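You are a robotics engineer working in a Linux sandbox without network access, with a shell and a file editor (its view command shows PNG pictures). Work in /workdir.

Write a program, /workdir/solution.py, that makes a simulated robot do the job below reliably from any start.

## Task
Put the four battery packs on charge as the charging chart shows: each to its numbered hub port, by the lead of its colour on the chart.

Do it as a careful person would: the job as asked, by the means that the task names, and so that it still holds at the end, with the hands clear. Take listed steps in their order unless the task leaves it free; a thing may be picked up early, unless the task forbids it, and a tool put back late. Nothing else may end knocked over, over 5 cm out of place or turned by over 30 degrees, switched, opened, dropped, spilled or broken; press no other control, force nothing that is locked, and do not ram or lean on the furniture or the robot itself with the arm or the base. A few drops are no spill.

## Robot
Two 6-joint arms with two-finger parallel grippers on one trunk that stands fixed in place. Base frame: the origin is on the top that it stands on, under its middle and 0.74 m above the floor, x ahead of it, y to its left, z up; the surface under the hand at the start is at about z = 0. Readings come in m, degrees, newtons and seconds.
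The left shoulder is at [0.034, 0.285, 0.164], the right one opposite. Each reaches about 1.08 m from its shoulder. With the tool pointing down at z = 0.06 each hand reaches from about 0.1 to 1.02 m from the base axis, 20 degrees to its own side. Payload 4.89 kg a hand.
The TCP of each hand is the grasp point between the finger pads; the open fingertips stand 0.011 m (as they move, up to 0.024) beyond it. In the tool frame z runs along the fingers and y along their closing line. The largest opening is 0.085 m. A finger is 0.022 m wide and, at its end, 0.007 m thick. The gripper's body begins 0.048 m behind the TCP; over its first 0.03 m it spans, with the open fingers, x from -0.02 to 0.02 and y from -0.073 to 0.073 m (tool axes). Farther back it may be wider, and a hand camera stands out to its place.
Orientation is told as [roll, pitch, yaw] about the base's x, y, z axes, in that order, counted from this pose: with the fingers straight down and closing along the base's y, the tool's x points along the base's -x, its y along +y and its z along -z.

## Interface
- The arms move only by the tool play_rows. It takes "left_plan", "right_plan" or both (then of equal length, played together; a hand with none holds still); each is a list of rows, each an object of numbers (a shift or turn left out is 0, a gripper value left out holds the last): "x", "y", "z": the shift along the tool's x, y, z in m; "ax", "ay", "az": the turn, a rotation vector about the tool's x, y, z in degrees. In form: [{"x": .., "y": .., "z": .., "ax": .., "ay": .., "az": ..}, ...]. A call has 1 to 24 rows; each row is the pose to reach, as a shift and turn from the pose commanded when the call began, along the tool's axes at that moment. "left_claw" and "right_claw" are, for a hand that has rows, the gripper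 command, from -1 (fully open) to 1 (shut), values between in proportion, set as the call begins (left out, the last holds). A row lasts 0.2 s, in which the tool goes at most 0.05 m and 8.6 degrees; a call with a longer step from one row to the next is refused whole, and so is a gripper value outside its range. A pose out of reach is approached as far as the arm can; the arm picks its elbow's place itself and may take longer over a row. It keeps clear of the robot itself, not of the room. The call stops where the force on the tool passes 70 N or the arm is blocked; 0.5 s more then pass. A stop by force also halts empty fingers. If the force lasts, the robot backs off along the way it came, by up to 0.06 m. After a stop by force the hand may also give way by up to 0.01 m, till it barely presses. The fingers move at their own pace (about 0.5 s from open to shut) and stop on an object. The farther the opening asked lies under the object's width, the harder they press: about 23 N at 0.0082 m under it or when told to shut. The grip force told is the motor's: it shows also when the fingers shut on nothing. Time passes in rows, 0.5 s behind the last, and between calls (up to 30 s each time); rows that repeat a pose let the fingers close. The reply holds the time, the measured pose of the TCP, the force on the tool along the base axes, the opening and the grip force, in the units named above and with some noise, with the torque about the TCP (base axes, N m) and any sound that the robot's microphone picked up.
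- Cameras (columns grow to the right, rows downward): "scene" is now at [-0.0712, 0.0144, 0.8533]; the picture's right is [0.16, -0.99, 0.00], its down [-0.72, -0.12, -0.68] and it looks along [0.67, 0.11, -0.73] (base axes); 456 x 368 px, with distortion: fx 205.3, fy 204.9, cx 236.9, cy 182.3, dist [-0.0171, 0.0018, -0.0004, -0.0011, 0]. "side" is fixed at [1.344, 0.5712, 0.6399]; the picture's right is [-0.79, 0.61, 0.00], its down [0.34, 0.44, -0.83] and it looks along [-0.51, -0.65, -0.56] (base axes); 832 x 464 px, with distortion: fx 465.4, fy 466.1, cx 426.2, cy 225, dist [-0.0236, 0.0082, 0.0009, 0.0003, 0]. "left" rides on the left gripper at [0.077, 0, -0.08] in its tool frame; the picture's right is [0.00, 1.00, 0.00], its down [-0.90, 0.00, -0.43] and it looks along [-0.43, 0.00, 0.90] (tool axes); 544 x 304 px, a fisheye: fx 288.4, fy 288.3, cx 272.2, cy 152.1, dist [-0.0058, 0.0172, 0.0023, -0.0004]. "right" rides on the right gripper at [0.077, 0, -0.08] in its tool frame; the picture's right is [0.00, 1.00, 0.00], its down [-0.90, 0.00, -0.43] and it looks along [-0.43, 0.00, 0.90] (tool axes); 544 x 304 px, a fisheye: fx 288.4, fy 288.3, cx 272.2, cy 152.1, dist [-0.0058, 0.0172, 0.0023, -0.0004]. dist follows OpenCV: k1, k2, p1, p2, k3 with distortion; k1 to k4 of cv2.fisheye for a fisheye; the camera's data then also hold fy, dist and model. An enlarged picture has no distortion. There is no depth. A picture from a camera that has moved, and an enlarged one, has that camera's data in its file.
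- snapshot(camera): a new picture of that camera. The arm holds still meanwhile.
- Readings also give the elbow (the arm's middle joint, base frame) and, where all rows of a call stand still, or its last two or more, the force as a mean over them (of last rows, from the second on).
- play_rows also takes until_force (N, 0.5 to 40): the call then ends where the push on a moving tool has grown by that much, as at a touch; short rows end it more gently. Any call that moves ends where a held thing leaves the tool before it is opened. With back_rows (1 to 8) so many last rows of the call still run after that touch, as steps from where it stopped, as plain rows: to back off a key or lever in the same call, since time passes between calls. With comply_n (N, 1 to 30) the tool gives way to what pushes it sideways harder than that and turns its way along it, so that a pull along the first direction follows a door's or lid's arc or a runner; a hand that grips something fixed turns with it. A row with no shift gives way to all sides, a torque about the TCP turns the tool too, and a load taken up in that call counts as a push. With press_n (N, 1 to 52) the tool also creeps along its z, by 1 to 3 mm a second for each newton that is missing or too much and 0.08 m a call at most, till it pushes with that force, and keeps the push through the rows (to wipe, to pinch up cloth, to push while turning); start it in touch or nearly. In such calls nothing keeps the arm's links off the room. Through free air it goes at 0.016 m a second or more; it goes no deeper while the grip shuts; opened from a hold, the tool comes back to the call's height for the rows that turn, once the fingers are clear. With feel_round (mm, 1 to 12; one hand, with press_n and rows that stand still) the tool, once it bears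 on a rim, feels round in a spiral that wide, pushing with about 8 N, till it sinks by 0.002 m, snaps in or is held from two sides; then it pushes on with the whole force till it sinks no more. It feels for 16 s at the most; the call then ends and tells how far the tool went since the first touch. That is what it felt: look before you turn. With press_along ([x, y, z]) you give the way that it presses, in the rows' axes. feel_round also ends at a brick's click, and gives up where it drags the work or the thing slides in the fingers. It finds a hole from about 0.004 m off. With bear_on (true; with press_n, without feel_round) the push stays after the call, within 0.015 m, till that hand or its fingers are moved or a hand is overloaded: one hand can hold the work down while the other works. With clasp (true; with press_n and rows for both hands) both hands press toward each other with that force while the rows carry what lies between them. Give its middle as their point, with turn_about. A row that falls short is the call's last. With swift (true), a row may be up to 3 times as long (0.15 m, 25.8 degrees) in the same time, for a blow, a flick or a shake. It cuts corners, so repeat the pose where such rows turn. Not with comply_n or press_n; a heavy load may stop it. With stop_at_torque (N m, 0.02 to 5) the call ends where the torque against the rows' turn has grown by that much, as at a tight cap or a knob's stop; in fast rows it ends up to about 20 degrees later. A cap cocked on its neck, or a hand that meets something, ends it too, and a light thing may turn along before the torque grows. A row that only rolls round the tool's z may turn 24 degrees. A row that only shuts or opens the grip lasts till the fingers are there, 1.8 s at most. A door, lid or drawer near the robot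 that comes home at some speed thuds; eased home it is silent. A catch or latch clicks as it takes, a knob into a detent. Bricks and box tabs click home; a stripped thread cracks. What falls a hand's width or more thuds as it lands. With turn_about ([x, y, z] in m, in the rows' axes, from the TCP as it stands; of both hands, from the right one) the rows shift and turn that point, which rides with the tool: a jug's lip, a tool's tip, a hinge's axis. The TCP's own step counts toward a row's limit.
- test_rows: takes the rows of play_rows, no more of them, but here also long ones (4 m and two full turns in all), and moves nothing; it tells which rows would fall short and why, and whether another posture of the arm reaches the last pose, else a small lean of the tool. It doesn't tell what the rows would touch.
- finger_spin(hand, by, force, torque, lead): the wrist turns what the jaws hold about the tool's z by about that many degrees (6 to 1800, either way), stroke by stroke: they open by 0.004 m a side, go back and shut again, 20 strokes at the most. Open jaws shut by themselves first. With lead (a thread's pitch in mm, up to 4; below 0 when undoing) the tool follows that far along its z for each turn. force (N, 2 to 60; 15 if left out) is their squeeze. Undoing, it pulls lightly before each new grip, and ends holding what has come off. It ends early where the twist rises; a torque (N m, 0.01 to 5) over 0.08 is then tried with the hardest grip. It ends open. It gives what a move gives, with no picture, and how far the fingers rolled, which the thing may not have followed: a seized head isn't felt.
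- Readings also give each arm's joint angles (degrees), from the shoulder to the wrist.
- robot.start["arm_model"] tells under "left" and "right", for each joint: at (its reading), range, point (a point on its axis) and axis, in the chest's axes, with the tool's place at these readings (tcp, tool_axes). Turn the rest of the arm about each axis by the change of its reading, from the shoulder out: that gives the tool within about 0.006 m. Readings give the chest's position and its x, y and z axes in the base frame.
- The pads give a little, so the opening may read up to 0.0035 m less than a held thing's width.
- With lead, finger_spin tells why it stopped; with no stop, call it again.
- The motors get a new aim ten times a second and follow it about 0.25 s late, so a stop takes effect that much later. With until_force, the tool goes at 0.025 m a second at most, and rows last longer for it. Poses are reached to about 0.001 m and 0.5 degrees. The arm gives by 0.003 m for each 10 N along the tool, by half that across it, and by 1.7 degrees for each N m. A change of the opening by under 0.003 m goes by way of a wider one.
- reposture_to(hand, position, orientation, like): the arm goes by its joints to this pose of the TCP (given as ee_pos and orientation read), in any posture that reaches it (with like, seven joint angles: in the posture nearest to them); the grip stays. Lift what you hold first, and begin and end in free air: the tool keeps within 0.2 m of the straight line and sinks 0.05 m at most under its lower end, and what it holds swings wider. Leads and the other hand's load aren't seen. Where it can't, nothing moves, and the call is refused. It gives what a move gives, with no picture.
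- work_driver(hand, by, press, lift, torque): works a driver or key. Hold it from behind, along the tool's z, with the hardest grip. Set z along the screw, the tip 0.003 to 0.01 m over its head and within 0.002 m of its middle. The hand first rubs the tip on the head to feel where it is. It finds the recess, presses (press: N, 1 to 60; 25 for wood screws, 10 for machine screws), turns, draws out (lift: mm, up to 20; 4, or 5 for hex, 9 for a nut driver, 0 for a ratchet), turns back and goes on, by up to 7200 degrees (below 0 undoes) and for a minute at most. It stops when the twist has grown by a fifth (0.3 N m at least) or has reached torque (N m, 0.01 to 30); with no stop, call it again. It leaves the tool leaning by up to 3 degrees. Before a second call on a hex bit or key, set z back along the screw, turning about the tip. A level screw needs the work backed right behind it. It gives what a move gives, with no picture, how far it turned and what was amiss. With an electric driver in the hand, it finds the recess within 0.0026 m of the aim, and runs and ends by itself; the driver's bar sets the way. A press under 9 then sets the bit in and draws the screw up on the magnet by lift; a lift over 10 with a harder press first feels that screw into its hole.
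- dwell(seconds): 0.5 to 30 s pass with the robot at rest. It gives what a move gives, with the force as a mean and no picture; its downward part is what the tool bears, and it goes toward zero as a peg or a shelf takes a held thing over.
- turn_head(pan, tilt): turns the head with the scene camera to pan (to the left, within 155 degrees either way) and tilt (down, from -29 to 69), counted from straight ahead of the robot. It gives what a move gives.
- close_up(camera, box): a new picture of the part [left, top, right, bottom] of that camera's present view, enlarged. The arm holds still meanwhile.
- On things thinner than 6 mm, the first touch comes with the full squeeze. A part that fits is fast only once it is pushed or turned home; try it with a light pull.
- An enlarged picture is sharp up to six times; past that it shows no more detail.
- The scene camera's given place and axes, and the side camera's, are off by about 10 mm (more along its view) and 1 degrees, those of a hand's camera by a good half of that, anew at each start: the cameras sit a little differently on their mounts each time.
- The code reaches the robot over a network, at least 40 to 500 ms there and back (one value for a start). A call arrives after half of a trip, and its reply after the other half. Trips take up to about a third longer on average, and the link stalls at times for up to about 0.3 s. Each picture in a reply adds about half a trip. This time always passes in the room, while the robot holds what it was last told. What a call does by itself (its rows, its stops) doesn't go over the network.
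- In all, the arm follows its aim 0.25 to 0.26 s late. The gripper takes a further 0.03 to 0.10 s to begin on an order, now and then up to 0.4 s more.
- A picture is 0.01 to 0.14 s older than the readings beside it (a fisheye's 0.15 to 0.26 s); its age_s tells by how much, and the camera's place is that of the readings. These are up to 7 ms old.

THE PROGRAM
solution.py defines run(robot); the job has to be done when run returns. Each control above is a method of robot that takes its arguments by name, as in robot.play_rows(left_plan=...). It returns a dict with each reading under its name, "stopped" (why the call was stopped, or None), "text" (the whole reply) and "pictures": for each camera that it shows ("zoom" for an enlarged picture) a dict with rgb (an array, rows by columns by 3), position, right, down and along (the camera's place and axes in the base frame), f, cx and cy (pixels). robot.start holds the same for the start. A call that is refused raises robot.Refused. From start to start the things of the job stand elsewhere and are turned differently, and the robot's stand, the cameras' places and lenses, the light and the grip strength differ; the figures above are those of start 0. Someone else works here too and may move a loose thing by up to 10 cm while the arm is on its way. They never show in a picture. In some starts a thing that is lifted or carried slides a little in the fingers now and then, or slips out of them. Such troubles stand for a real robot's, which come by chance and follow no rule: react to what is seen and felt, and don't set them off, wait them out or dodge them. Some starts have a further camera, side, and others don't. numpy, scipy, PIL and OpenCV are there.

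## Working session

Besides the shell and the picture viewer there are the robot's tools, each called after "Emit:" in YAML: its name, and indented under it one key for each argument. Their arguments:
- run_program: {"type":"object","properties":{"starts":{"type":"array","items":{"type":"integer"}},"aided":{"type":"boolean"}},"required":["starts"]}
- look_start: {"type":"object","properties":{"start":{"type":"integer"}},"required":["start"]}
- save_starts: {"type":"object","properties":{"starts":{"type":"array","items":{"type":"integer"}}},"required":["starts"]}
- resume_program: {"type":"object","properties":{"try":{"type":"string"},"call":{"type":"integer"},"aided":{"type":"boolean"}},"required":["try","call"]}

Start 0 reads:
time_s: 0.0
left_ee_pos: [0.527, 0.1924, 0.321]
left_orientation: [0.0, 0.0, 0.0]
left_wrist_force: [-0.7, -0.3, -0.1]
left_ft_torque: [-0.01, -0.02, 0.03]
left_finger_gap: 0.0851
left_finger_force: 0.0
left_joint angles: [11.0, 1.4, 0.0, 92.4, 93.8, 90.0, 11.0]
left_elbow: [0.0675, 0.4127, 0.5888]
right_ee_pos: [0.4923, -0.2692, 0.3685]
right_orientation: [0.0, 0.0, 0.0]
right_wrist_force: [-0.7, -0.4, 0.1]
right_ft_torque: [-0.01, -0.01, -0.02]
right_finger_gap: 0.0852
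right_finger_force: 0.0
right_joint angles: [2.2, -7.2, 0.0, 93.6, 86.3, 90.0, 2.2]
right_elbow: [0.0024, -0.4164, 0.5833]
chest position: [0.0, -0.0001, 0.164]
chest axes: [[1.0, 0.0, 0.0], [0.0, 1.0, 0.0], [0.0, 0.0, 1.0]]
head pan, tilt: [9.2, 46.9]
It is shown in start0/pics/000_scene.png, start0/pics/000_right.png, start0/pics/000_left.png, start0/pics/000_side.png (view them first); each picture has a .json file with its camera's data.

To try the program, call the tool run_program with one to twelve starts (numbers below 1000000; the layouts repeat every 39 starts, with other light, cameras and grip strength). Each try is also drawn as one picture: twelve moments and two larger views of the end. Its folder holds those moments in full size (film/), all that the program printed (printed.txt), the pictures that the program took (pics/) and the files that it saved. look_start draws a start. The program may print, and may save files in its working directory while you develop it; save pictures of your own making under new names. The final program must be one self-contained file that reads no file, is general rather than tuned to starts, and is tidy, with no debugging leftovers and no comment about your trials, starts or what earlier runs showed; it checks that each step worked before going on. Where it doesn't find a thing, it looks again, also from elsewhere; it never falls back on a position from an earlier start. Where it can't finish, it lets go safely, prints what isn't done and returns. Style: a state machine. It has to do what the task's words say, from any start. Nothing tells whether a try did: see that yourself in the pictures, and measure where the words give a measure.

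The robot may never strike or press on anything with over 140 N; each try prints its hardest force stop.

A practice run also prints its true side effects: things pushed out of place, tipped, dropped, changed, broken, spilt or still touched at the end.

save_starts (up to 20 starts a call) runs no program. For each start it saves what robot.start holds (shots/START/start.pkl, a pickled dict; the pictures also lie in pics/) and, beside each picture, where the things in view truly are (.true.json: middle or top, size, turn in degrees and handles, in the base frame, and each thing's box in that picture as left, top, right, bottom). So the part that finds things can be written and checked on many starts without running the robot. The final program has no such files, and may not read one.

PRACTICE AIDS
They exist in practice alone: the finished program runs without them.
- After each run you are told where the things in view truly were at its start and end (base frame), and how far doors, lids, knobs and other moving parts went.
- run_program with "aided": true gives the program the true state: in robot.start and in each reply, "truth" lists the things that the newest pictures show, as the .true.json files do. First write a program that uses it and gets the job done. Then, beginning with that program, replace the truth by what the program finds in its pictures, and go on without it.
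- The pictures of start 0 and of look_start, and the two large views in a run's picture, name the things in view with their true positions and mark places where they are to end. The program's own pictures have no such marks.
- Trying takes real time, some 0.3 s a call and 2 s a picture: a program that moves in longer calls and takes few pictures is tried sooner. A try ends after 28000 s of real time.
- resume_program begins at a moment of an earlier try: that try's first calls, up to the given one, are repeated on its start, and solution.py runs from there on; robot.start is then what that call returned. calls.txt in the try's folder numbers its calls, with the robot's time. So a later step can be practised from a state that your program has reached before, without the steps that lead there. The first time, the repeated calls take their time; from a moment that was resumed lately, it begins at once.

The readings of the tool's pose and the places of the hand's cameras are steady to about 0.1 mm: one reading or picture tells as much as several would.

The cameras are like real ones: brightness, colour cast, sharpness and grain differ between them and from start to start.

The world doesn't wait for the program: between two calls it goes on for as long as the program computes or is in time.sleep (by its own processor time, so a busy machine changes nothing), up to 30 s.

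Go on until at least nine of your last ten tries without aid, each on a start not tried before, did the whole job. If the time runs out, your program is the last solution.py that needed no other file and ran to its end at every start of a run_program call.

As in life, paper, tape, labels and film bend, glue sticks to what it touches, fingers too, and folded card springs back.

```bash
cd /workdir; ls -laR . | head -50; for f in start0/pics/*.json; do echo $f; cat $f; echo; done; nproc; free -g; python3 -c "import cv2, scipy, numpy; print(cv2.__version__, scipy.__version__, numpy.__version__)"; pip list 2>/dev/null
```

```text
.:
total 16
drwxr-xr-x  4 agent agent 4096 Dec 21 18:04 .
drwxr-xr-x 22 root  root  4096 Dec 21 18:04 ..
drwxr-xr-x  2 agent agent 4096 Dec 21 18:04 pics
drwxr-xr-x  3 agent agent 4096 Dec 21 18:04 start0

./pics:
total 8
drwxr-xr-x 2 agent agent 4096 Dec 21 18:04 .
drwxr-xr-x 4 agent agent 4096 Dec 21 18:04 ..

./start0:
total 12
drwxr-xr-x 3 agent agent 4096 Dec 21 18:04 .
drwxr-xr-x 4 agent agent 4096 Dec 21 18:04 ..
drwxr-xr-x 2 agent agent 4096 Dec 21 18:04 pics

./start0/pics:
total 1176
drwxr-xr-x 2 agent agent   4096 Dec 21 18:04 .
drwxr-xr-x 3 agent agent   4096 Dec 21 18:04 ..
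-rw-r--r-- 1 agent agent    272 Jan  1  1970 000_left.json
-rw-r--r-- 1 agent agent 236164 Jan  1  1970 000_left.png
-rw-r--r-- 1 agent agent    273 Jan  1  1970 000_right.json
-rw-r--r-- 1 agent agent 227103 Jan  1  1970 000_right.png
-rw-r--r-- 1 agent agent    278 Jan  1  1970 000_scene.json
-rw-r--r-- 1 agent agent 236033 Jan  1  1970 000_scene.png
-rw-r--r-- 1 agent agent    274 Jan  1  1970 000_side.json
-rw-r--r-- 1 agent agent 472414 Jan  1  1970 000_side.png
start0/pics/000_left.json
{"position": [0.4512, 0.1922, 0.4009], "right": [-0.0009, 1.0, 0.0004], "down": [0.9015, 0.0006, 0.4327], "along": [0.4327, 0.0008, -0.9015], "f": 288.4, "cx": 272.2, "cy": 152.1, "fy": 288.3, "dist": [-0.0058, 0.0172, 0.0023, -0.0004], "model": "fisheye", "age_s": 0.217}
start0/pics/000_right.json
{"position": [0.4157, -0.2685, 0.4484], "right": [-0.0008, 1.0, 0.0008], "down": [0.9017, 0.0004, 0.4325], "along": [0.4325, 0.0011, -0.9017], "f": 288.4, "cx": 272.2, "cy": 152.1, "fy": 288.3, "dist": [-0.0058, 0.0172, 0.0023, -0.0004], "model": "fisheye", "age_s": 0.186}
start0/pics/000_scene.json
{"position": [-0.0712, 0.0144, 0.8533], "right": [0.1599, -0.9871, 0.0], "down": [-0.7211, -0.1168, -0.683], "along": [0.6742, 0.1092, -0.7305], "f": 205.3, "cx": 236.9, "cy": 182.3, "fy": 204.9, "dist": [-0.0171, 0.0018, -0.0004, -0.0011, 0], "model": "radial", "age_s": 0.079}
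start0/pics/000_side.json
{"position": [1.344, 0.5712, 0.6399], "right": [-0.7893, 0.614, 0.0], "down": [0.3449, 0.4434, -0.8273], "along": [-0.5079, -0.6531, -0.5617], "f": 465.4, "cx": 426.2, "cy": 225.0, "fy": 466.1, "dist": [-0.0236, 0.0082, 0.0009, 0.0003, 0], "model": "radial", "age_s": 0.075}
2
               total        used        free      shared  buff/cache   available
Mem:               3           0           3           0           0           3
Swap:              0           0           0
4.12.0 1.16.1 2.3.5
```

View /workdir/start0/pics/000_scene.png

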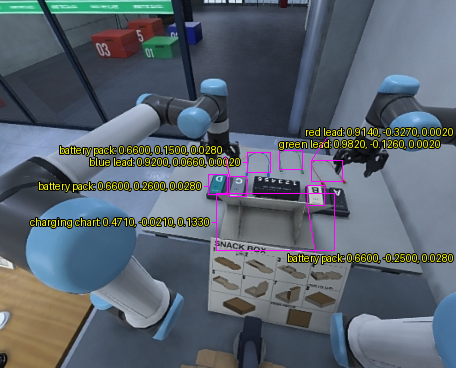

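View /workdir/start0/pics/000_side.png

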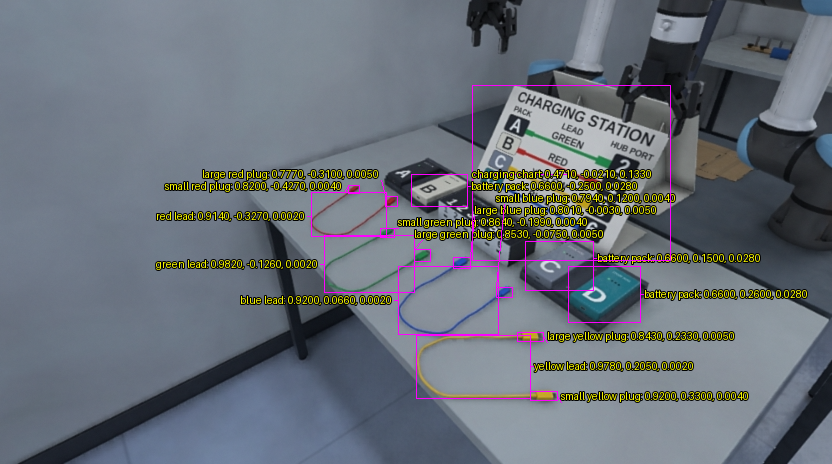

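View /workdir/start0/pics/000_left.png

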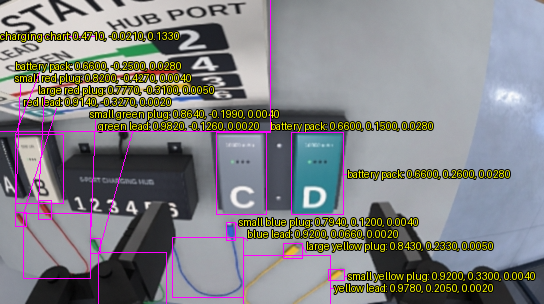

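View /workdir/start0/pics/000_right.png

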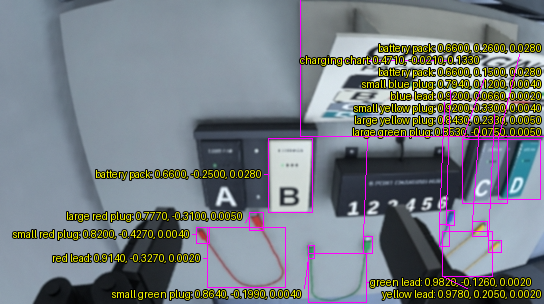

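Emit:
save_starts:
  starts: [0,1,2,3,4,5,6,7,8,9,10,11,12,13,14,15,16,17,18,19]

```text
shots/0: start.pkl, pics/000_scene.true.json, pics/000_right.true.json, pics/000_left.true.json, pics/000_side.true.json
shots/1: start.pkl, pics/000_scene.true.json, pics/000_right.true.json, pics/000_left.true.json, pics/000_side.true.json
shots/2: start.pkl, pics/000_scene.true.json, pics/000_right.true.json, pics/000_left.true.json, pics/000_side.true.json
shots/3: start.pkl, pics/000_scene.true.json, pics/000_right.true.json, pics/000_left.true.json, pics/000_side.true.json
shots/4: start.pkl, pics/000_scene.true.json, pics/000_right.true.json, pics/000_left.true.json, pics/000_side.true.json
shots/5: start.pkl, pics/000_scene.true.json, pics/000_right.true.json, pics/000_left.true.json, pics/000_side.true.json
shots/6: start.pkl, pics/000_scene.true.json, pics/000_right.true.json, pics/000_left.true.json, pics/000_side.true.json
shots/7: start.pkl, pics/000_scene.true.json, pics/000_right.true.json, pics/000_left.true.json, pics/000_side.true.json
shots/8: start.pkl, pics/000_scene.true.json, pics/000_right.true.json, pics/000_left.true.json, pics/000_side.true.json
shots/9: start.pkl, pics/000_scene.true.json, pics/000_right.true.json, pics/000_left.true.json, pics/000_side.true.json
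shots/10: start.pkl, pics/000_scene.true.json, pics/000_right.true.json, pics/000_left.true.json, pics/000_side.true.json
shots/11: start.pkl, pics/000_scene.true.json, pics/000_right.true.json, pics/000_left.true.json, pics/000_side.true.json
shots/12: start.pkl, pics/000_scene.true.json, pics/000_right.true.json, pics/000_left.true.json, pics/000_side.true.json
shots/13: start.pkl, pics/000_scene.true.json, pics/000_right.true.json, pics/000_left.true.json, pics/000_side.true.json
shots/14: start.pkl, pics/000_scene.true.json, pics/000_right.true.json, pics/000_left.true.json, pics/000_side.true.json
shots/15: start.pkl, pics/000_scene.true.json, pics/000_right.true.json, pics/000_left.true.json, pics/000_side.true.json
shots/16: start.pkl, pics/000_scene.true.json, pics/000_right.true.json, pics/000_left.true.json, pics/000_side.true.json
shots/17: start.pkl, pics/000_scene.true.json, pics/000_right.true.json, pics/000_left.true.json, pics/000_side.true.json
shots/18: start.pkl, pics/000_scene.true.json, pics/000_right.true.json, pics/000_left.true.json, pics/000_side.true.json
shots/19: start.pkl, pics/000_scene.true.json, pics/000_right.true.json, pics/000_left.true.json, pics/000_side.true.json
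```

Emit:
save_starts:
  starts: [20,21,22,23,24,25,26,27,28,29,30,31,32,33,34,35,36,37,38]

```text
shots/20: start.pkl, pics/000_scene.true.json, pics/000_right.true.json, pics/000_left.true.json, pics/000_side.true.json
shots/21: start.pkl, pics/000_scene.true.json, pics/000_right.true.json, pics/000_left.true.json, pics/000_side.true.json
shots/22: start.pkl, pics/000_scene.true.json, pics/000_right.true.json, pics/000_left.true.json, pics/000_side.true.json
shots/23: start.pkl, pics/000_scene.true.json, pics/000_right.true.json, pics/000_left.true.json, pics/000_side.true.json
shots/24: start.pkl, pics/000_scene.true.json, pics/000_right.true.json, pics/000_left.true.json, pics/000_side.true.json
shots/25: start.pkl, pics/000_scene.true.json, pics/000_right.true.json, pics/000_left.true.json, pics/000_side.true.json
shots/26: start.pkl, pics/000_scene.true.json, pics/000_right.true.json, pics/000_left.true.json, pics/000_side.true.json
shots/27: start.pkl, pics/000_scene.true.json, pics/000_right.true.json, pics/000_left.true.json, pics/000_side.true.json
shots/28: start.pkl, pics/000_scene.true.json, pics/000_right.true.json, pics/000_left.true.json, pics/000_side.true.json
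shots/29: start.pkl, pics/000_scene.true.json, pics/000_right.true.json, pics/000_left.true.json, pics/000_side.true.json
shots/30: start.pkl, pics/000_scene.true.json, pics/000_right.true.json, pics/000_left.true.json, pics/000_side.true.json
shots/31: start.pkl, pics/000_scene.true.json, pics/000_right.true.json, pics/000_left.true.json, pics/000_side.true.json
shots/32: start.pkl, pics/000_scene.true.json, pics/000_right.true.json, pics/000_left.true.json, pics/000_side.true.json
shots/33: start.pkl, pics/000_scene.true.json, pics/000_right.true.json, pics/000_left.true.json, pics/000_side.true.json
shots/34: start.pkl, pics/000_scene.true.json, pics/000_right.true.json, pics/000_left.true.json, pics/000_side.true.json
shots/35: start.pkl, pics/000_scene.true.json, pics/000_right.true.json, pics/000_left.true.json, pics/000_side.true.json
shots/36: start.pkl, pics/000_scene.true.json, pics/000_right.true.json, pics/000_left.true.json, pics/000_side.true.json
shots/37: start.pkl, pics/000_scene.true.json, pics/000_right.true.json, pics/000_left.true.json, pics/000_side.true.json
shots/38: start.pkl, pics/000_scene.true.json, pics/000_right.true.json, pics/000_left.true.json, pics/000_side.true.json
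```

```bash
cd /workdir; ls shots/0 shots/0/pics; cat shots/0/pics/000_side.true.json; echo; python3 -c "
import pickle
d=pickle.load(open('shots/0/start.pkl','rb'))
for k,v in d.items():
    if k=='pictures':
        for c,p in v.items():
            print(c,{a:(b if a!='rgb' else b.shape) for a,b in p.items()})
    else: print(k,':',v)
"
```

```text
shots/0:
pics
start.pkl

shots/0/pics:
000_left.json
000_left.png
000_left.true.json
000_right.json
000_right.png
000_right.true.json
000_scene.json
000_scene.png
000_scene.true.json
000_side.json
000_side.png
000_side.true.json
{"time_s": 0.0, "things": [{"name": "green lead", "centre": [0.982, -0.126, 0.002], "corners": [[1.047, -0.166, 0.002], [1.037, -0.074, 0.002], [0.874, -0.074, 0.005], [0.883, -0.197, 0.004]], "top_z": 0.005, "box": [324, 235, 414, 292]}, {"name": "large green plug", "centre": [0.853, -0.075, 0.005], "size": [0.016, 0.009, 0.046], "yaw": 95.0, "tilt": 90, "foot_top_z": [0.0, 0.009], "box": [414, 249, 430, 261]}, {"name": "small green plug", "centre": [0.864, -0.199, 0.004], "size": [0.013, 0.009, 0.042], "yaw": 95.0, "tilt": 90, "foot_top_z": [0.0, 0.009], "box": [380, 228, 394, 237]}, {"name": "red lead", "centre": [0.914, -0.327, 0.002], "corners": [[0.987, -0.348, 0.002], [0.958, -0.263, 0.002], [0.797, -0.303, 0.005], [0.837, -0.42, 0.004]], "top_z": 0.005, "box": [311, 192, 386, 236]}, {"name": "large red plug", "centre": [0.777, -0.31, 0.005], "size": [0.016, 0.009, 0.046], "yaw": 110.0, "tilt": 90, "foot_top_z": [0.0, 0.009], "box": [385, 196, 397, 206]}, {"name": "small red plug", "centre": [0.82, -0.427, 0.004], "size": [0.013, 0.009, 0.042], "yaw": 110.0, "tilt": 90, "foot_top_z": [0.0, 0.009], "box": [348, 185, 359, 193]}, {"name": "yellow lead", "centre": [0.978, 0.205, 0.002], "corners":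 [[1.052, 0.207, 0.002], [0.935, 0.319, 0.004], [0.859, 0.22, 0.005], [1.01, 0.133, 0.002]], "top_z": 0.005, "box": [416, 335, 530, 398]}, {"name": "large yellow plug", "centre": [0.843, 0.233, 0.005], "size": [0.016, 0.009, 0.046], "yaw": 52.0, "tilt": 90, "foot_top_z": [0.0, 0.009], "box": [517, 332, 543, 341]}, {"name": "small yellow plug", "centre": [0.92, 0.33, 0.004], "size": [0.013, 0.009, 0.042], "yaw": 52.0, "tilt": 90, "foot_top_z": [0.0, 0.009], "box": [530, 391, 557, 400]}, {"name": "blue lead", "centre": [0.92, 0.066, 0.002], "corners": [[0.989, 0.029, 0.002], [0.971, 0.119, 0.002], [0.812, 0.121, 0.004], [0.822, -0.002, 0.005]], "top_z": 0.005, "box": [398, 266, 498, 334]}, {"name": "large blue plug", "centre": [0.801, -0.003, 0.005], "size": [0.016, 0.009, 0.046], "yaw": 93.0, "tilt": 90, "foot_top_z": [0.0, 0.009], "box": [453, 257, 470, 268]}, {"name": "small blue plug", "centre": [0.794, 0.12, 0.004], "size": [0.013, 0.009, 0.042], "yaw": 93.0, "tilt": 90, "foot_top_z": [0.0, 0.009], "box": [496, 287, 512, 297]}, {"name": "battery pack", "centre": [0.66, 0.15, 0.028], "size": [0.068, 0.14, 0.026], "yaw": 90.0, "tilt": 0, "foot_top_z": [0.015, 0.041], "box": [525, 241, 593, 290]}, {"name": "charging chart", "centre": [0.471, -0.021, 0.133], "size": [0.42, 0.193, 0.265], "yaw": 92.0, "tilt": 0, "foot_top_z": [0.0, 0.265], "box": [472, 85, 670, 260]}, {"name": "battery pack", "centre": [0.66, 0.26, 0.028], "size": [0.068, 0.14, 0.026], "yaw": 90.0, "tilt": 0, "foot_top_z": [0.015, 0.041], "box": [568, 266, 640, 322]}, {"name": "battery pack", "centre": [0.66, -0.25, 0.028], "size": [0.068, 0.14, 0.026], "yaw": 90.0, "tilt": 0, "foot_top_z": [0.015, 0.041], "box": [411, 174, 467, 206]}]}
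stopped : None
text : time_s: 0.0
left_ee_pos: [0.527, 0.1924, 0.321]
left_orientation: [0.0, 0.0, 0.0]
left_wrist_force: [-0.7, -0.3, -0.1]
left_ft_torque: [-0.01, -0.02, 0.03]
left_finger_gap: 0.0851
left_finger_force: 0.0
left_joint angles: [11.0, 1.4, 0.0, 92.4, 93.8, 90.0, 11.0]
left_elbow: [0.0675, 0.4127, 0.5888]
right_ee_pos: [0.4923, -0.2692, 0.3685]
right_orientation: [0.0, 0.0, 0.0]
right_wrist_force: [-0.7, -0.4, 0.1]
right_ft_torque: [-0.01, -0.01, -0.02]
right_finger_gap: 0.0852
right_finger_force: 0.0
right_joint angles: [2.2, -7.2, 0.0, 93.6, 86.3, 90.0, 2.2]
right_elbow: [0.0024, -0.4164, 0.5833]
chest position: [0.0, -0.0001, 0.164]
chest axes: [[1.0, 0.0, 0.0], [0.0, 1.0, 0.0], [0.0, 0.0, 1.0]]
head pan, tilt: [9.2, 46.9]
time_s : 0.0
left_ee_pos : [0.527, 0.1924, 0.321]
left_orientation : [0.0, 0.0, 0.0]
left_wrist_force : [-0.7, -0.3, -0.1]
left_ft_torque : [-0.01, -0.02, 0.03]
left_finger_gap : 0.0851
left_finger_force : 0.0
left_joint angles : [11.0, 1.4, 0.0, 92.4, 93.8, 90.0, 11.0]
left_elbow : [0.0675, 0.4127, 0.5888]
right_ee_pos : [0.4923, -0.2692, 0.3685]
right_orientation : [0.0, 0.0, 0.0]
right_wrist_force : [-0.7, -0.4, 0.1]
right_ft_torque : [-0.01, -0.01, -0.02]
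right_finger_gap : 0.0852
right_finger_force : 0.0
right_joint angles : [2.2, -7.2, 0.0, 93.6, 86.3, 90.0, 2.2]
right_elbow : [0.0024, -0.4164, 0.5833]
chest position : [0.0, -0.0001, 0.164]
chest axes : [[1.0, 0.0, 0.0], [0.0, 1.0, 0.0], [0.0, 0.0, 1.0]]
head pan, tilt : [9.2, 46.9]
scene {'position': array([-0.0712,  0.0144,  0.8533]), 'right': array([ 0.1599, -0.9871,  0.    ]), 'down': array([-0.7211, -0.1168, -0.683 ]), 'along': array([ 0.6742,  0.1092, -0.7305]), 'f': 205.3, 'cx': 236.9, 'cy': 182.3, 'fy': 204.9, 'dist': array([-0.0171,  0.0018, -0.0004, -0.0011,  0.    ]), 'model': 'radial', 'age_s': 0.079, 'rgb': (368, 456, 3)}
right {'position': array([ 0.4157, -0.2685,  0.4484]), 'right': array([-8.e-04,  1.e+00,  8.e-04]), 'down': array([9.017e-01, 4.000e-04, 4.325e-01]), 'along': array([ 0.4325,  0.0011, -0.9017]), 'f': 288.4, 'cx': 272.2, 'cy': 152.1, 'fy': 288.3, 'dist': array([-0.0058,  0.0172,  0.0023, -0.0004]), 'model': 'fisheye', 'age_s': 0.186, 'rgb': (304, 544, 3)}
left {'position': array([0.4512, 0.1922, 0.4009]), 'right': array([-9.e-04,  1.e+00,  4.e-04]), 'down': array([9.015e-01, 6.000e-04, 4.327e-01]), 'along': array([ 4.327e-01,  8.000e-04, -9.015e-01]), 'f': 288.4, 'cx': 272.2, 'cy': 152.1, 'fy': 288.3, 'dist': array([-0.0058,  0.0172,  0.0023, -0.0004]), 'model': 'fisheye', 'age_s': 0.217, 'rgb': (304, 544, 3)}
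side {'position': array([1.344 , 0.5712, 0.6399]), 'right': array([-0.7893,  0.614 ,  0.    ]), 'down': array([ 0.3449,  0.4434, -0.8273]), 'along': array([-0.5079, -0.6531, -0.5617]), 'f': 465.4, 'cx': 426.2, 'cy': 225.0, 'fy': 466.1, 'dist': array([-0.0236,  0.0082,  0.0009,  0.0003,  0.    ]), 'model': 'radial', 'age_s': 0.075, 'rgb': (464, 832, 3)}
arm_model : {'left': {'at': [11.01, 1.43, 0.0, 92.36, 93.79, 89.99, 11.02], 'range': [[-170.0, 170.0], [-95.0, 112.0], [0.0, 0.0], [2.0, 164.0], [-66.0, 273.0], [-170.0, 170.0], [-175.0, 175.0]], 'point': [[0.06, 0.42, 0.0], [0.0336, 0.2845, 0.0], [0.0336, 0.2845, 0.0], [0.0691, 0.4111, 0.4249], [0.453, 0.3364, 0.399], [0.4287, 0.2117, 0.399], [0.5269, 0.1926, 0.299]], 'axis': [[0.0, 0.0, -1.0], [0.191, 0.9816, 0.0], [0.0, 0.0, 0.0], [0.191, 0.9816, 0.0], [-0.191, -0.9816, 0.0], [0.9816, -0.191, 0.0001], [0.0, 0.0003, 1.0]], 'slides': [False, False, False, False, False, False, False], 'tcp': [0.5269, 0.1926, 0.157], 'tool_axes': [[-1.0, -0.0001, 0.0], [-0.0001, 1.0, -0.0003], [0.0, -0.0003, -1.0]]}, 'right': {'at': [2.21, -7.22, 0.0, 93.57, 86.34, 90.0, 2.21], 'range': [[-170.0, 170.0], [-95.0, 112.0], [0.0, 0.0], [2.0, 164.0], [-66.0, 273.0], [-170.0, 170.0], [-175.0, 175.0]], 'point': [[0.06, -0.42, 0.0], [0.0547, -0.2821, 0.0], [0.0547, -0.2821, 0.0], [0.0063, -0.4151, 0.4217], [0.3973, -0.4, 0.4466], [0.3924, -0.2731, 0.4466], [0.4923, -0.2692, 0.3466]], 'axis': [[0.0, 0.0, 1.0], [-0.0386, 0.9993, 0.0], [0.0, 0.0, 0.0], [-0.0386, 0.9993, 0.0], [0.0386, -0.9993, 0.0], [-0.9993, -0.0386, 0.0001], [-0.0001, 0.0001, -1.0]], 'slides': [False, False, False, False, False, False, False], 'tcp': [0.4922, -0.2692, 0.2045], 'tool_axes': [[-1.0, 0.0, 0.0001], [0.0, 1.0, 0.0001], [-0.0001, 0.0001, -1.0]]}}
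```

```bash
cd /workdir; mkdir -p tmp; cat > tmp/m.py <<'E'
import pickle,cv2,numpy as np,json,glob
def L(s): return pickle.load(open(f'shots/{s}/start.pkl','rb'))
for s in range(39):
    d=L(s)
    th={}
    for f in glob.glob(f'shots/{s}/pics/*.true.json'):
        for t in json.load(open(f))['things']:
            th[(t['name'],tuple(t['centre']))]=t
    print(s,list(d['pictures']),d['left_ee_pos'],d['right_ee_pos'],d['left_orientation'],d['head pan, tilt'],d['chest position'],d['pictures']['left']['f'],d['pictures']['left']['rgb'].shape)
    for k,t in sorted(th.items()):
        if 'lead' not in k[0]: print('    ',k,t.get('yaw'),t.get('foot_top_z'), t.get('size'))
d=L(0)
cv2.imwrite('tmp/side0.png',cv2.resize(d['pictures']['side']['rgb'][60:420,290:720,::-1],None,fx=3,fy=3,interpolation=cv2.INTER_CUBIC))
E
python3 tmp/m.py | head -150
```

```text
0 ['scene', 'right', 'left', 'side'] [0.527, 0.1924, 0.321] [0.4923, -0.2692, 0.3685] [0.0, 0.0, 0.0] [9.2, 46.9] [0.0, -0.0001, 0.164] 288.4 (304, 544, 3)
     ('battery pack', (0.66, -0.25, 0.028)) 90.0 [0.015, 0.041] [0.068, 0.14, 0.026]
     ('battery pack', (0.66, 0.15, 0.028)) 90.0 [0.015, 0.041] [0.068, 0.14, 0.026]
     ('battery pack', (0.66, 0.26, 0.028)) 90.0 [0.015, 0.041] [0.068, 0.14, 0.026]
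     ('charging chart', (0.471, -0.021, 0.133)) 92.0 [0.0, 0.265] [0.42, 0.193, 0.265]
     ('large blue plug', (0.801, -0.003, 0.005)) 93.0 [0.0, 0.009] [0.016, 0.009, 0.046]
     ('large green plug', (0.853, -0.075, 0.005)) 95.0 [0.0, 0.009] [0.016, 0.009, 0.046]
     ('large red plug', (0.777, -0.31, 0.005)) 110.0 [0.0, 0.009] [0.016, 0.009, 0.046]
     ('large yellow plug', (0.843, 0.233, 0.005)) 52.0 [0.0, 0.009] [0.016, 0.009, 0.046]
     ('small blue plug', (0.794, 0.12, 0.004)) 93.0 [0.0, 0.009] [0.013, 0.009, 0.042]
     ('small green plug', (0.864, -0.199, 0.004)) 95.0 [0.0, 0.009] [0.013, 0.009, 0.042]
     ('small red plug', (0.82, -0.427, 0.004)) 110.0 [0.0, 0.009] [0.013, 0.009, 0.042]
     ('small yellow plug', (0.92, 0.33, 0.004)) 52.0 [0.0, 0.009] [0.013, 0.009, 0.042]
1 ['scene', 'right', 'left', 'side'] [0.5156, 0.2213, 0.3449] [0.543, -0.2441, 0.2751] [0.0, 0.0, 0.0] [0.7, 42.0] [0.0001, -0.0001, 0.1638] 288.4 (304, 544, 3)
     ('battery pack', (0.66, -0.36, 0.028)) 90.0 [0.015, 0.041] [0.068, 0.14, 0.026]
     ('battery pack', (0.66, -0.25, 0.028)) 90.0 [0.015, 0.041] [0.068, 0.14, 0.026]
     ('battery pack', (0.66, 0.26, 0.028)) 90.0 [0.015, 0.041] [0.068, 0.14, 0.026]
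     ('charging chart', (0.461, -0.05, 0.133)) 90.0 [0.0, 0.265] [0.42, 0.193, 0.265]
     ('large blue plug', (0.844, 0.018, 0.005)) 106.0 [0.0, 0.009] [0.016, 0.009, 0.046]
     ('large green plug', (0.835, -0.042, 0.005)) 102.0 [0.0, 0.009] [0.016, 0.009, 0.046]
     ('large red plug', (0.835, -0.304, 0.005)) 101.0 [0.0, 0.009] [0.016, 0.009, 0.046]
     ('large yellow plug', (0.818, 0.227, 0.005)) 115.0 [0.0, 0.009] [0.016, 0.009, 0.046]
     ('small blue plug', (0.81, 0.137, 0.004)) 106.0 [0.0, 0.009] [0.013, 0.009, 0.042]
     ('small green plug', (0.862, -0.163, 0.004)) 102.0 [0.0, 0.009] [0.013, 0.009, 0.042]
     ('small red plug', (0.859, -0.426, 0.004)) 101.0 [0.0, 0.009] [0.013, 0.009, 0.042]
     ('small yellow plug', (0.765, 0.339, 0.004)) 115.0 [0.0, 0.009] [0.013, 0.009, 0.042]
2 ['scene', 'right', 'left', 'side'] [0.5254, 0.1972, 0.3332] [0.5858, -0.3072, 0.2673] [0.0, 0.0, 0.0] [-5.5, 42.7] [0.0001, 0.0001, 0.164] 288.4 (304, 544, 3)
     ('battery pack', (0.66, -0.36, 0.028)) 90.0 [0.015, 0.041] [0.068, 0.14, 0.026]
     ('battery pack', (0.66, -0.25, 0.028)) 90.0 [0.015, 0.041] [0.068, 0.14, 0.026]
     ('battery pack', (0.66, 0.15, 0.028)) 90.0 [0.015, 0.041] [0.068, 0.14, 0.026]
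     ('charging chart', (0.461, -0.05, 0.133)) 90.0 [0.0, 0.265] [0.42, 0.193, 0.265]
     ('large blue plug', (0.858, 0.037, 0.005)) 120.0 [0.0, 0.009] [0.016, 0.009, 0.046]
     ('large green plug', (0.876, -0.064, 0.005)) 65.0 [0.0, 0.009] [0.016, 0.009, 0.046]
     ('large red plug', (0.829, -0.265, 0.005)) 73.0 [0.0, 0.009] [0.016, 0.009, 0.046]
     ('large yellow plug', (0.874, 0.197, 0.005)) 105.0 [0.0, 0.009] [0.016, 0.009, 0.046]
     ('small blue plug', (0.797, 0.145, 0.004)) 120.0 [0.0, 0.009] [0.013, 0.009, 0.042]
     ('small green plug', (0.824, -0.176, 0.004)) 65.0 [0.0, 0.009] [0.013, 0.009, 0.042]
     ('small red plug', (0.792, -0.383, 0.004)) 73.0 [0.0, 0.009] [0.013, 0.009, 0.042]
     ('small yellow plug', (0.843, 0.317, 0.004)) 105.0 [0.0, 0.009] [0.013, 0.009, 0.042]
3 ['scene', 'right', 'left', 'side'] [0.5415, 0.147, 0.3373] [0.5448, -0.312, 0.3044] [0.0, 0.0, 0.0] [-7.6, 38.4] [-0.0001, 0.0003, 0.1639] 288.4 (304, 544, 3)
     ('battery pack', (0.66, -0.36, 0.028)) 90.0 [0.015, 0.041] [0.068, 0.14, 0.026]
     ('battery pack', (0.66, -0.25, 0.028)) 90.0 [0.015, 0.041] [0.068, 0.14, 0.026]
     ('battery pack', (0.66, 0.15, 0.028)) 90.0 [0.015, 0.041] [0.068, 0.14, 0.026]
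     ('charging chart', (0.469, -0.01, 0.133)) 92.0 [0.0, 0.265] [0.42, 0.193, 0.265]
     ('large blue plug', (0.786, -0.033, 0.005)) 65.0 [0.0, 0.009] [0.016, 0.009, 0.046]
     ('large green plug', (0.872, -0.114, 0.005)) 59.0 [0.0, 0.009] [0.016, 0.009, 0.046]
     ('large red plug', (0.781, -0.272, 0.005)) 84.0 [0.0, 0.009] [0.016, 0.009, 0.046]
     ('large yellow plug', (0.834, 0.249, 0.005)) 63.0 [0.0, 0.009] [0.016, 0.009, 0.046]
     ('small blue plug', (0.839, 0.079, 0.004)) 65.0 [0.0, 0.009] [0.013, 0.009, 0.042]
     ('small green plug', (0.813, -0.22, 0.004)) 62.0 [0.0, 0.009] [0.013, 0.009, 0.042]
     ('small red plug', (0.776, -0.394, 0.004)) 85.0 [0.0, 0.009] [0.013, 0.009, 0.042]
     ('small yellow plug', (0.89, 0.359, 0.004)) 63.0 [0.0, 0.009] [0.013, 0.009, 0.042]
4 ['scene', 'right', 'left', 'side'] [0.56, 0.2439, 0.2878] [0.5493, -0.2775, 0.3697] [0.0, 0.0, 0.0] [0.2, 42.8] [-0.0, 0.0001, 0.164] 288.4 (304, 544, 3)
     ('battery pack', (0.66, -0.25, 0.028)) 90.0 [0.015, 0.041] [0.068, 0.14, 0.026]
     ('battery pack', (0.66, 0.15, 0.028)) 90.0 [0.015, 0.041] [0.068, 0.14, 0.026]
     ('battery pack', (0.66, 0.26, 0.028)) 90.0 [0.015, 0.041] [0.068, 0.14, 0.026]
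     ('charging chart', (0.47, -0.086, 0.133)) 91.0 [0.0, 0.265] [0.42, 0.193, 0.265]
     ('large blue plug', (0.905, -0.095, 0.005)) 132.0 [0.0, 0.009] [0.016, 0.009, 0.046]
     ('large green plug', (0.813, -0.096, 0.005)) 127.0 [0.0, 0.009] [0.016, 0.009, 0.046]
     ('large red plug', (0.865, -0.263, 0.005)) 70.0 [0.0, 0.009] [0.016, 0.009, 0.046]
     ('large yellow plug', (0.798, 0.251, 0.005)) 106.0 [0.0, 0.009] [0.016, 0.009, 0.046]
     ('small blue plug', (0.839, 0.045, 0.004)) 117.0 [0.0, 0.009] [0.013, 0.009, 0.042]
     ('small green plug', (0.855, -0.214, 0.004)) 117.0 [0.0, 0.009] [0.013, 0.009, 0.042]
     ('small red plug', (0.823, -0.379, 0.004)) 70.0 [0.0, 0.009] [0.013, 0.009, 0.042]
     ('small yellow plug', (0.763, 0.37, 0.004)) 106.0 [0.0, 0.009] [0.013, 0.009, 0.042]
5 ['scene', 'right', 'left', 'side'] [0.5439, 0.1378, 0.2634] [0.5252, -0.197, 0.3299] [0.0, 0.0, 0.0] [1.6, 43.4] [-0.0001, -0.0, 0.1641] 288.4 (304, 544, 3)
     ('battery pack', (0.66, -0.25, 0.028)) 90.0 [0.015, 0.041] [0.068, 0.14, 0.026]
     ('battery pack', (0.66, 0.15, 0.028)) 90.0 [0.015, 0.041] [0.068, 0.14, 0.026]
     ('battery pack', (0.66, 0.26, 0.028)) 90.0 [0.015, 0.041] [0.068, 0.14, 0.026]
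     ('charging chart', (0.47, -0.052, 0.133)) 92.0 [0.0, 0.265] [0.42, 0.193, 0.265]
     ('large blue plug', (0.775, 0.052, 0.005)) 81.0 [0.0, 0.009] [0.016, 0.009, 0.046]
     ('large green plug', (0.833, -0.048, 0.005)) 81.0 [0.0, 0.009] [0.016, 0.009, 0.046]
     ('large red plug', (0.914, -0.243, 0.005)) 83.0 [0.0, 0.009] [0.016, 0.009, 0.046]
     ('large yellow plug', (0.827, 0.252, 0.005)) 111.0 [0.0, 0.009] [0.016, 0.009, 0.046]
     ('small blue plug', (0.794, 0.174, 0.004)) 81.0 [0.0, 0.009] [0.013, 0.009, 0.042]
     ('small green plug', (0.813, -0.17, 0.004)) 81.0 [0.0, 0.009] [0.013, 0.009, 0.042]
     ('small red plug', (0.9, -0.366, 0.004)) 83.0 [0.0, 0.009] [0.013, 0.009, 0.042]
     ('small yellow plug', (0.782, 0.368, 0.004)) 111.0 [0.0, 0.009] [0.013, 0.009, 0.042]
6 ['scene', 'right', 'left', 'side'] [0.531, 0.1812, 0.2653] [0.5949, -0.3266, 0.3019] [-0.1, 0.0, 0.0] [-5.8, 48.8] [0.0002, -0.0, 0.1639] 288.4 (304, 544, 3)
     ('battery pack', (0.66, -0.36, 0.028)) 90.0 [0.015, 0.041] [0.068, 0.14, 0.026]
     ('battery pack', (0.66, -0.25, 0.028)) 90.0 [0.015, 0.041] [0.068, 0.14, 0.026]
     ('battery pack', (0.66, 0.15, 0.028)) 90.0 [0.015, 0.041] [0.068, 0.14, 0.026]
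     ('battery pack', (0.66, 0.26, 0.028)) 90.0 [0.015, 0.041] [0.068, 0.14, 0.026]
     ('large blue plug', (0.835, 0.063, 0.005)) 107.0 [0.0, 0.009] [0.016, 0.009, 0.046]
     ('large green plug', (0.796, -0.062, 0.005)) 88.0 [0.0, 0.009] [0.016, 0.009, 0.046]
     ('large red plug', (0.859, -0.305, 0.005)) 111.0 [0.0, 0.009] [0.016, 0.009, 0.046]
     ('large yellow plug', (0.882, 0.099, 0.005)) 106.0 [0.0, 0.009] [0.016, 0.009, 0.046]
     ('small blue plug', (0.771, 0.179, 0.004)) 102.0 [0.0, 0.009] [0.013, 0.009, 0.042]
     ('small green plug', (0.791, -0.186, 0.004)) 88.0 [0.0, 0.009] [0.013, 0.009, 0.042]
     ('small red plug', (0.904, -0.421, 0.004)) 111.0 [0.0, 0.009] [0.013, 0.009, 0.042]
     ('small yellow plug', (0.857, 0.219, 0.004)) 102.0 [0.0, 0.009] [0.013, 0.009, 0.042]
7 ['scene', 'right', 'left', 'side'] [0.5363, 0.1657, 0.323] [0.5124, -0.2278, 0.3109] [0.0, 0.0, 0.0] [-8.5, 43.1] [0.0001, -0.0, 0.164] 288.4 (304, 544, 3)
     ('battery pack', (0.66, -0.25, 0.028)) 90.0 [0.015, 0.041] [0.068, 0.14, 0.026]
     ('battery pack', (0.66, 0.15, 0.028)) 90.0 [0.015, 0.041] [0.068, 0.14, 0.026]
     ('battery pack', (0.66, 0.26, 0.028)) 90.0 [0.015, 0.041] [0.068, 0.14, 0.026]
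     ('charging chart', (0.461, -0.05, 0.133)) 90.0 [0.0, 0.265] [0.42, 0.193, 0.265]
     ('large blue plug', (0.776, 0.055, 0.005)) 71.0 [0.0, 0.009] [0.016, 0.009, 0.046]
     ('large green plug', (0.838, -0.099, 0.005)) 66.0 [0.0, 0.009] [0.016, 0.009, 0.046]
     ('large red plug', (0.826, -0.347, 0.005)) 118.0 [0.0, 0.009] [0.016, 0.009, 0.046]
     ('large yellow plug', (0.775, 0.256, 0.005)) 94.0 [0.0, 0.009] [0.016, 0.009, 0.046]
     ('small blue plug', (0.817, 0.172, 0.004)) 71.0 [0.0, 0.009] [0.013, 0.009, 0.042]
     ('small green plug', (0.789, -0.213, 0.004)) 66.0 [0.0, 0.009] [0.013, 0.009, 0.042]
     ('small red plug', (0.884, -0.457, 0.004)) 118.0 [0.0, 0.009] [0.013, 0.009, 0.042]
     ('small yellow plug', (0.766, 0.38, 0.004)) 94.0 [0.0, 0.009] [0.013, 0.009, 0.042]
8 ['scene', 'right', 'left', 'side'] [0.5379, 0.1596, 0.3196] [0.5016, -0.2511, 0.3074] [0.0, 0.0, 0.0] [-6.3, 35.9] [0.0001, -0.0001, 0.1638] 288.4 (304, 544, 3)
     ('battery pack', (0.66, -0.3, 0.028)) 90.0 [0.015, 0.041] [0.068, 0.14, 0.026]
     ('battery pack', (0.66, 0.1, 0.028)) 90.0 [0.015, 0.041] [0.068, 0.14, 0.026]
     ('battery pack', (0.66, 0.21, 0.028)) 90.0 [0.015, 0.041] [0.068, 0.14, 0.026]
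     ('charging chart', (0.476, -0.087, 0.133)) 90.0 [0.0, 0.265] [0.42, 0.193, 0.265]
     ('large blue plug', (0.876, -0.172, 0.005)) 87.0 [0.0, 0.009] [0.016, 0.009, 0.046]
     ('large green plug', (0.872, -0.108, 0.005)) 89.0 [0.0, 0.009] [0.016, 0.009, 0.046]
     ('large red plug', (0.921, -0.296, 0.005)) 85.0 [0.0, 0.009] [0.016, 0.009, 0.046]
     ('large yellow plug', (0.782, 0.181, 0.005)) 93.0 [0.0, 0.009] [0.016, 0.009, 0.046]
     ('small blue plug', (0.884, -0.048, 0.004)) 87.0 [0.0, 0.009] [0.013, 0.009, 0.042]
     ('small green plug', (0.871, -0.232, 0.004)) 89.0 [0.0, 0.009] [0.013, 0.009, 0.042]
     ('small red plug', (0.911, -0.42, 0.004)) 85.0 [0.0, 0.009] [0.013, 0.009, 0.042]
     ('small yellow plug', (0.777, 0.305, 0.004)) 93.0 [0.0, 0.009] [0.013, 0.009, 0.042]
9 ['scene', 'right', 'left', 'side'] [0.6062, 0.2417, 0.275] [0.5689, -0.2482, 0.3385] [0.0, -0.1, 0.0] [-7.5, 40.6] [-0.0, 0.0, 0.1639] 288.4 (304, 544, 3)
     ('battery pack', (0.66, -0.36, 0.028)) 90.0 [0.015, 0.041] [0.068, 0.14, 0.026]
     ('battery pack', (0.66, -0.25, 0.028)) 90.0 [0.015, 0.041] [0.068, 0.14, 0.026]
     ('battery pack', (0.66, 0.15, 0.028)) 90.0 [0.015, 0.041] [0.068, 0.14, 0.026]
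     ('battery pack', (0.66, 0.26, 0.028)) 90.0 [0.015, 0.041] [0.068, 0.14, 0.026]
     ('large blue plug', (0.794, -0.087, 0.005)) 61.0 [0.0, 0.009] [0.016, 0.009, 0.046]
     ('large green plug', (0.804, -0.157, 0.005)) 79.0 [0.0, 0.009] [0.016, 0.009, 0.046]
     ('large red plug', (0.969, -0.292, 0.005)) 50.0 [0.0, 0.009] [0.016, 0.009, 0.046]
     ('large yellow plug', (0.934, 0.212, 0.005)) 125.0 [0.0, 0.009] [0.016, 0.009, 0.046]
     ('small blue plug', (0.856, 0.021, 0.004)) 61.0 [0.0, 0.009] [0.013, 0.009, 0.042]
     ('small green plug', (0.78, -0.279, 0.004)) 79.0 [0.0, 0.009] [0.013, 0.009, 0.042]
     ('small red plug', (0.89, -0.388, 0.004)) 50.0 [0.0, 0.009] [0.013, 0.009, 0.042]
     ('small yellow plug', (0.863, 0.313, 0.004)) 125.0 [0.0, 0.009] [0.013, 0.009, 0.042]
10 ['scene', 'right', 'left', 'side'] [0.616, 0.2713, 0.3459] [0.5776, -0.304, 0.3253] [0.0, 0.0, 0.0] [-5.9, 43.4] [0.0002, -0.0001, 0.164] 288.4 (304, 544, 3)
     ('battery pack', (0.66, -0.36, 0.028)) 90.0 [0.015, 0.041] [0.068, 0.14, 0.026]
     ('battery pack', (0.66, -0.25, 0.028)) 90.0 [0.015, 0.041] [0.068, 0.14, 0.026]
     ('battery pack', (0.66, 0.15, 0.028)) 90.0 [0.015, 0.041] [0.068, 0.14, 0.026]
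     ('battery pack', (0.66, 0.26, 0.028)) 90.0 [0.015, 0.041] [0.068, 0.14, 0.026]
     ('large blue plug', (0.821, -0.078, 0.005)) 100.0 [0.0, 0.009] [0.016, 0.009, 0.046]
     ('large green plug', (0.797, -0.129, 0.005)) 77.0 [0.0, 0.009] [0.016, 0.009, 0.046]
     ('large red plug', (0.883, -0.307, 0.005)) 85.0 [0.0, 0.009] [0.016, 0.009, 0.046]
     ('large yellow plug', (0.843, 0.087, 0.005)) 85.0 [0.0, 0.009] [0.016, 0.009, 0.046]
     ('small blue plug', (0.799, 0.044, 0.004)) 100.0 [0.0, 0.009] [0.013, 0.009, 0.042]
     ('small green plug', (0.769, -0.25, 0.004)) 77.0 [0.0, 0.009] [0.013, 0.009, 0.042]
     ('small red plug', (0.873, -0.431, 0.004)) 85.0 [0.0, 0.009] [0.013, 0.009, 0.042]
     ('small yellow plug', (0.855, 0.211, 0.004)) 85.0 [0.0, 0.009] [0.013, 0.009, 0.042]
11 ['scene', 'right', 'left', 'side'] [0.5275, 0.1913, 0.3373] [0.6262, -0.2636, 0.2688] [0.0, 0.0, 0.0] [-6.5, 35.1] [-0.0001, 0.0003, 0.1641] 288.4 (304, 544, 3)
     ('battery pack', (0.66, -0.36, 0.028)) 90.0 [0.015, 0.041] [0.068, 0.14, 0.026]
     ('battery pack', (0.66, -0.25, 0.028)) 90.0 [0.015, 0.041] [0.068, 0.14, 0.026]
     ('battery pack', (0.66, 0.15, 0.028)) 90.0 [0.015, 0.041] [0.068, 0.14, 0.026]
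     ('charging chart', (0.461, -0.05, 0.133)) 90.0 [0.0, 0.265] [0.42, 0.193, 0.265]
     ('large blue plug', (0.781, -0.028, 0.005)) 73.0 [0.0, 0.009] [0.016, 0.009, 0.046]
     ('large green plug', (0.825, -0.139, 0.005)) 85.0 [0.0, 0.009] [0.016, 0.009, 0.046]Traceback (most recent call last):
  File "/workdir/tmp/m.py", line 11, in <module>
    if 'lead' not in k[0]: print('    ',k,t.get('yaw'),t.get('foot_top_z'), t.get('size'))
                           ~~~~~^^^^^^^^^^^^^^^^^^^^^^^^^^^^^^^^^^^^^^^^^^^^^^^^^^^^^^^^^^
BrokenPipeError: [Errno 32] Broken pipe
```

View /workdir/tmp/side0.png

```text
The path /workdir/tmp/side0.png does not exist. Please provide a valid path.
```

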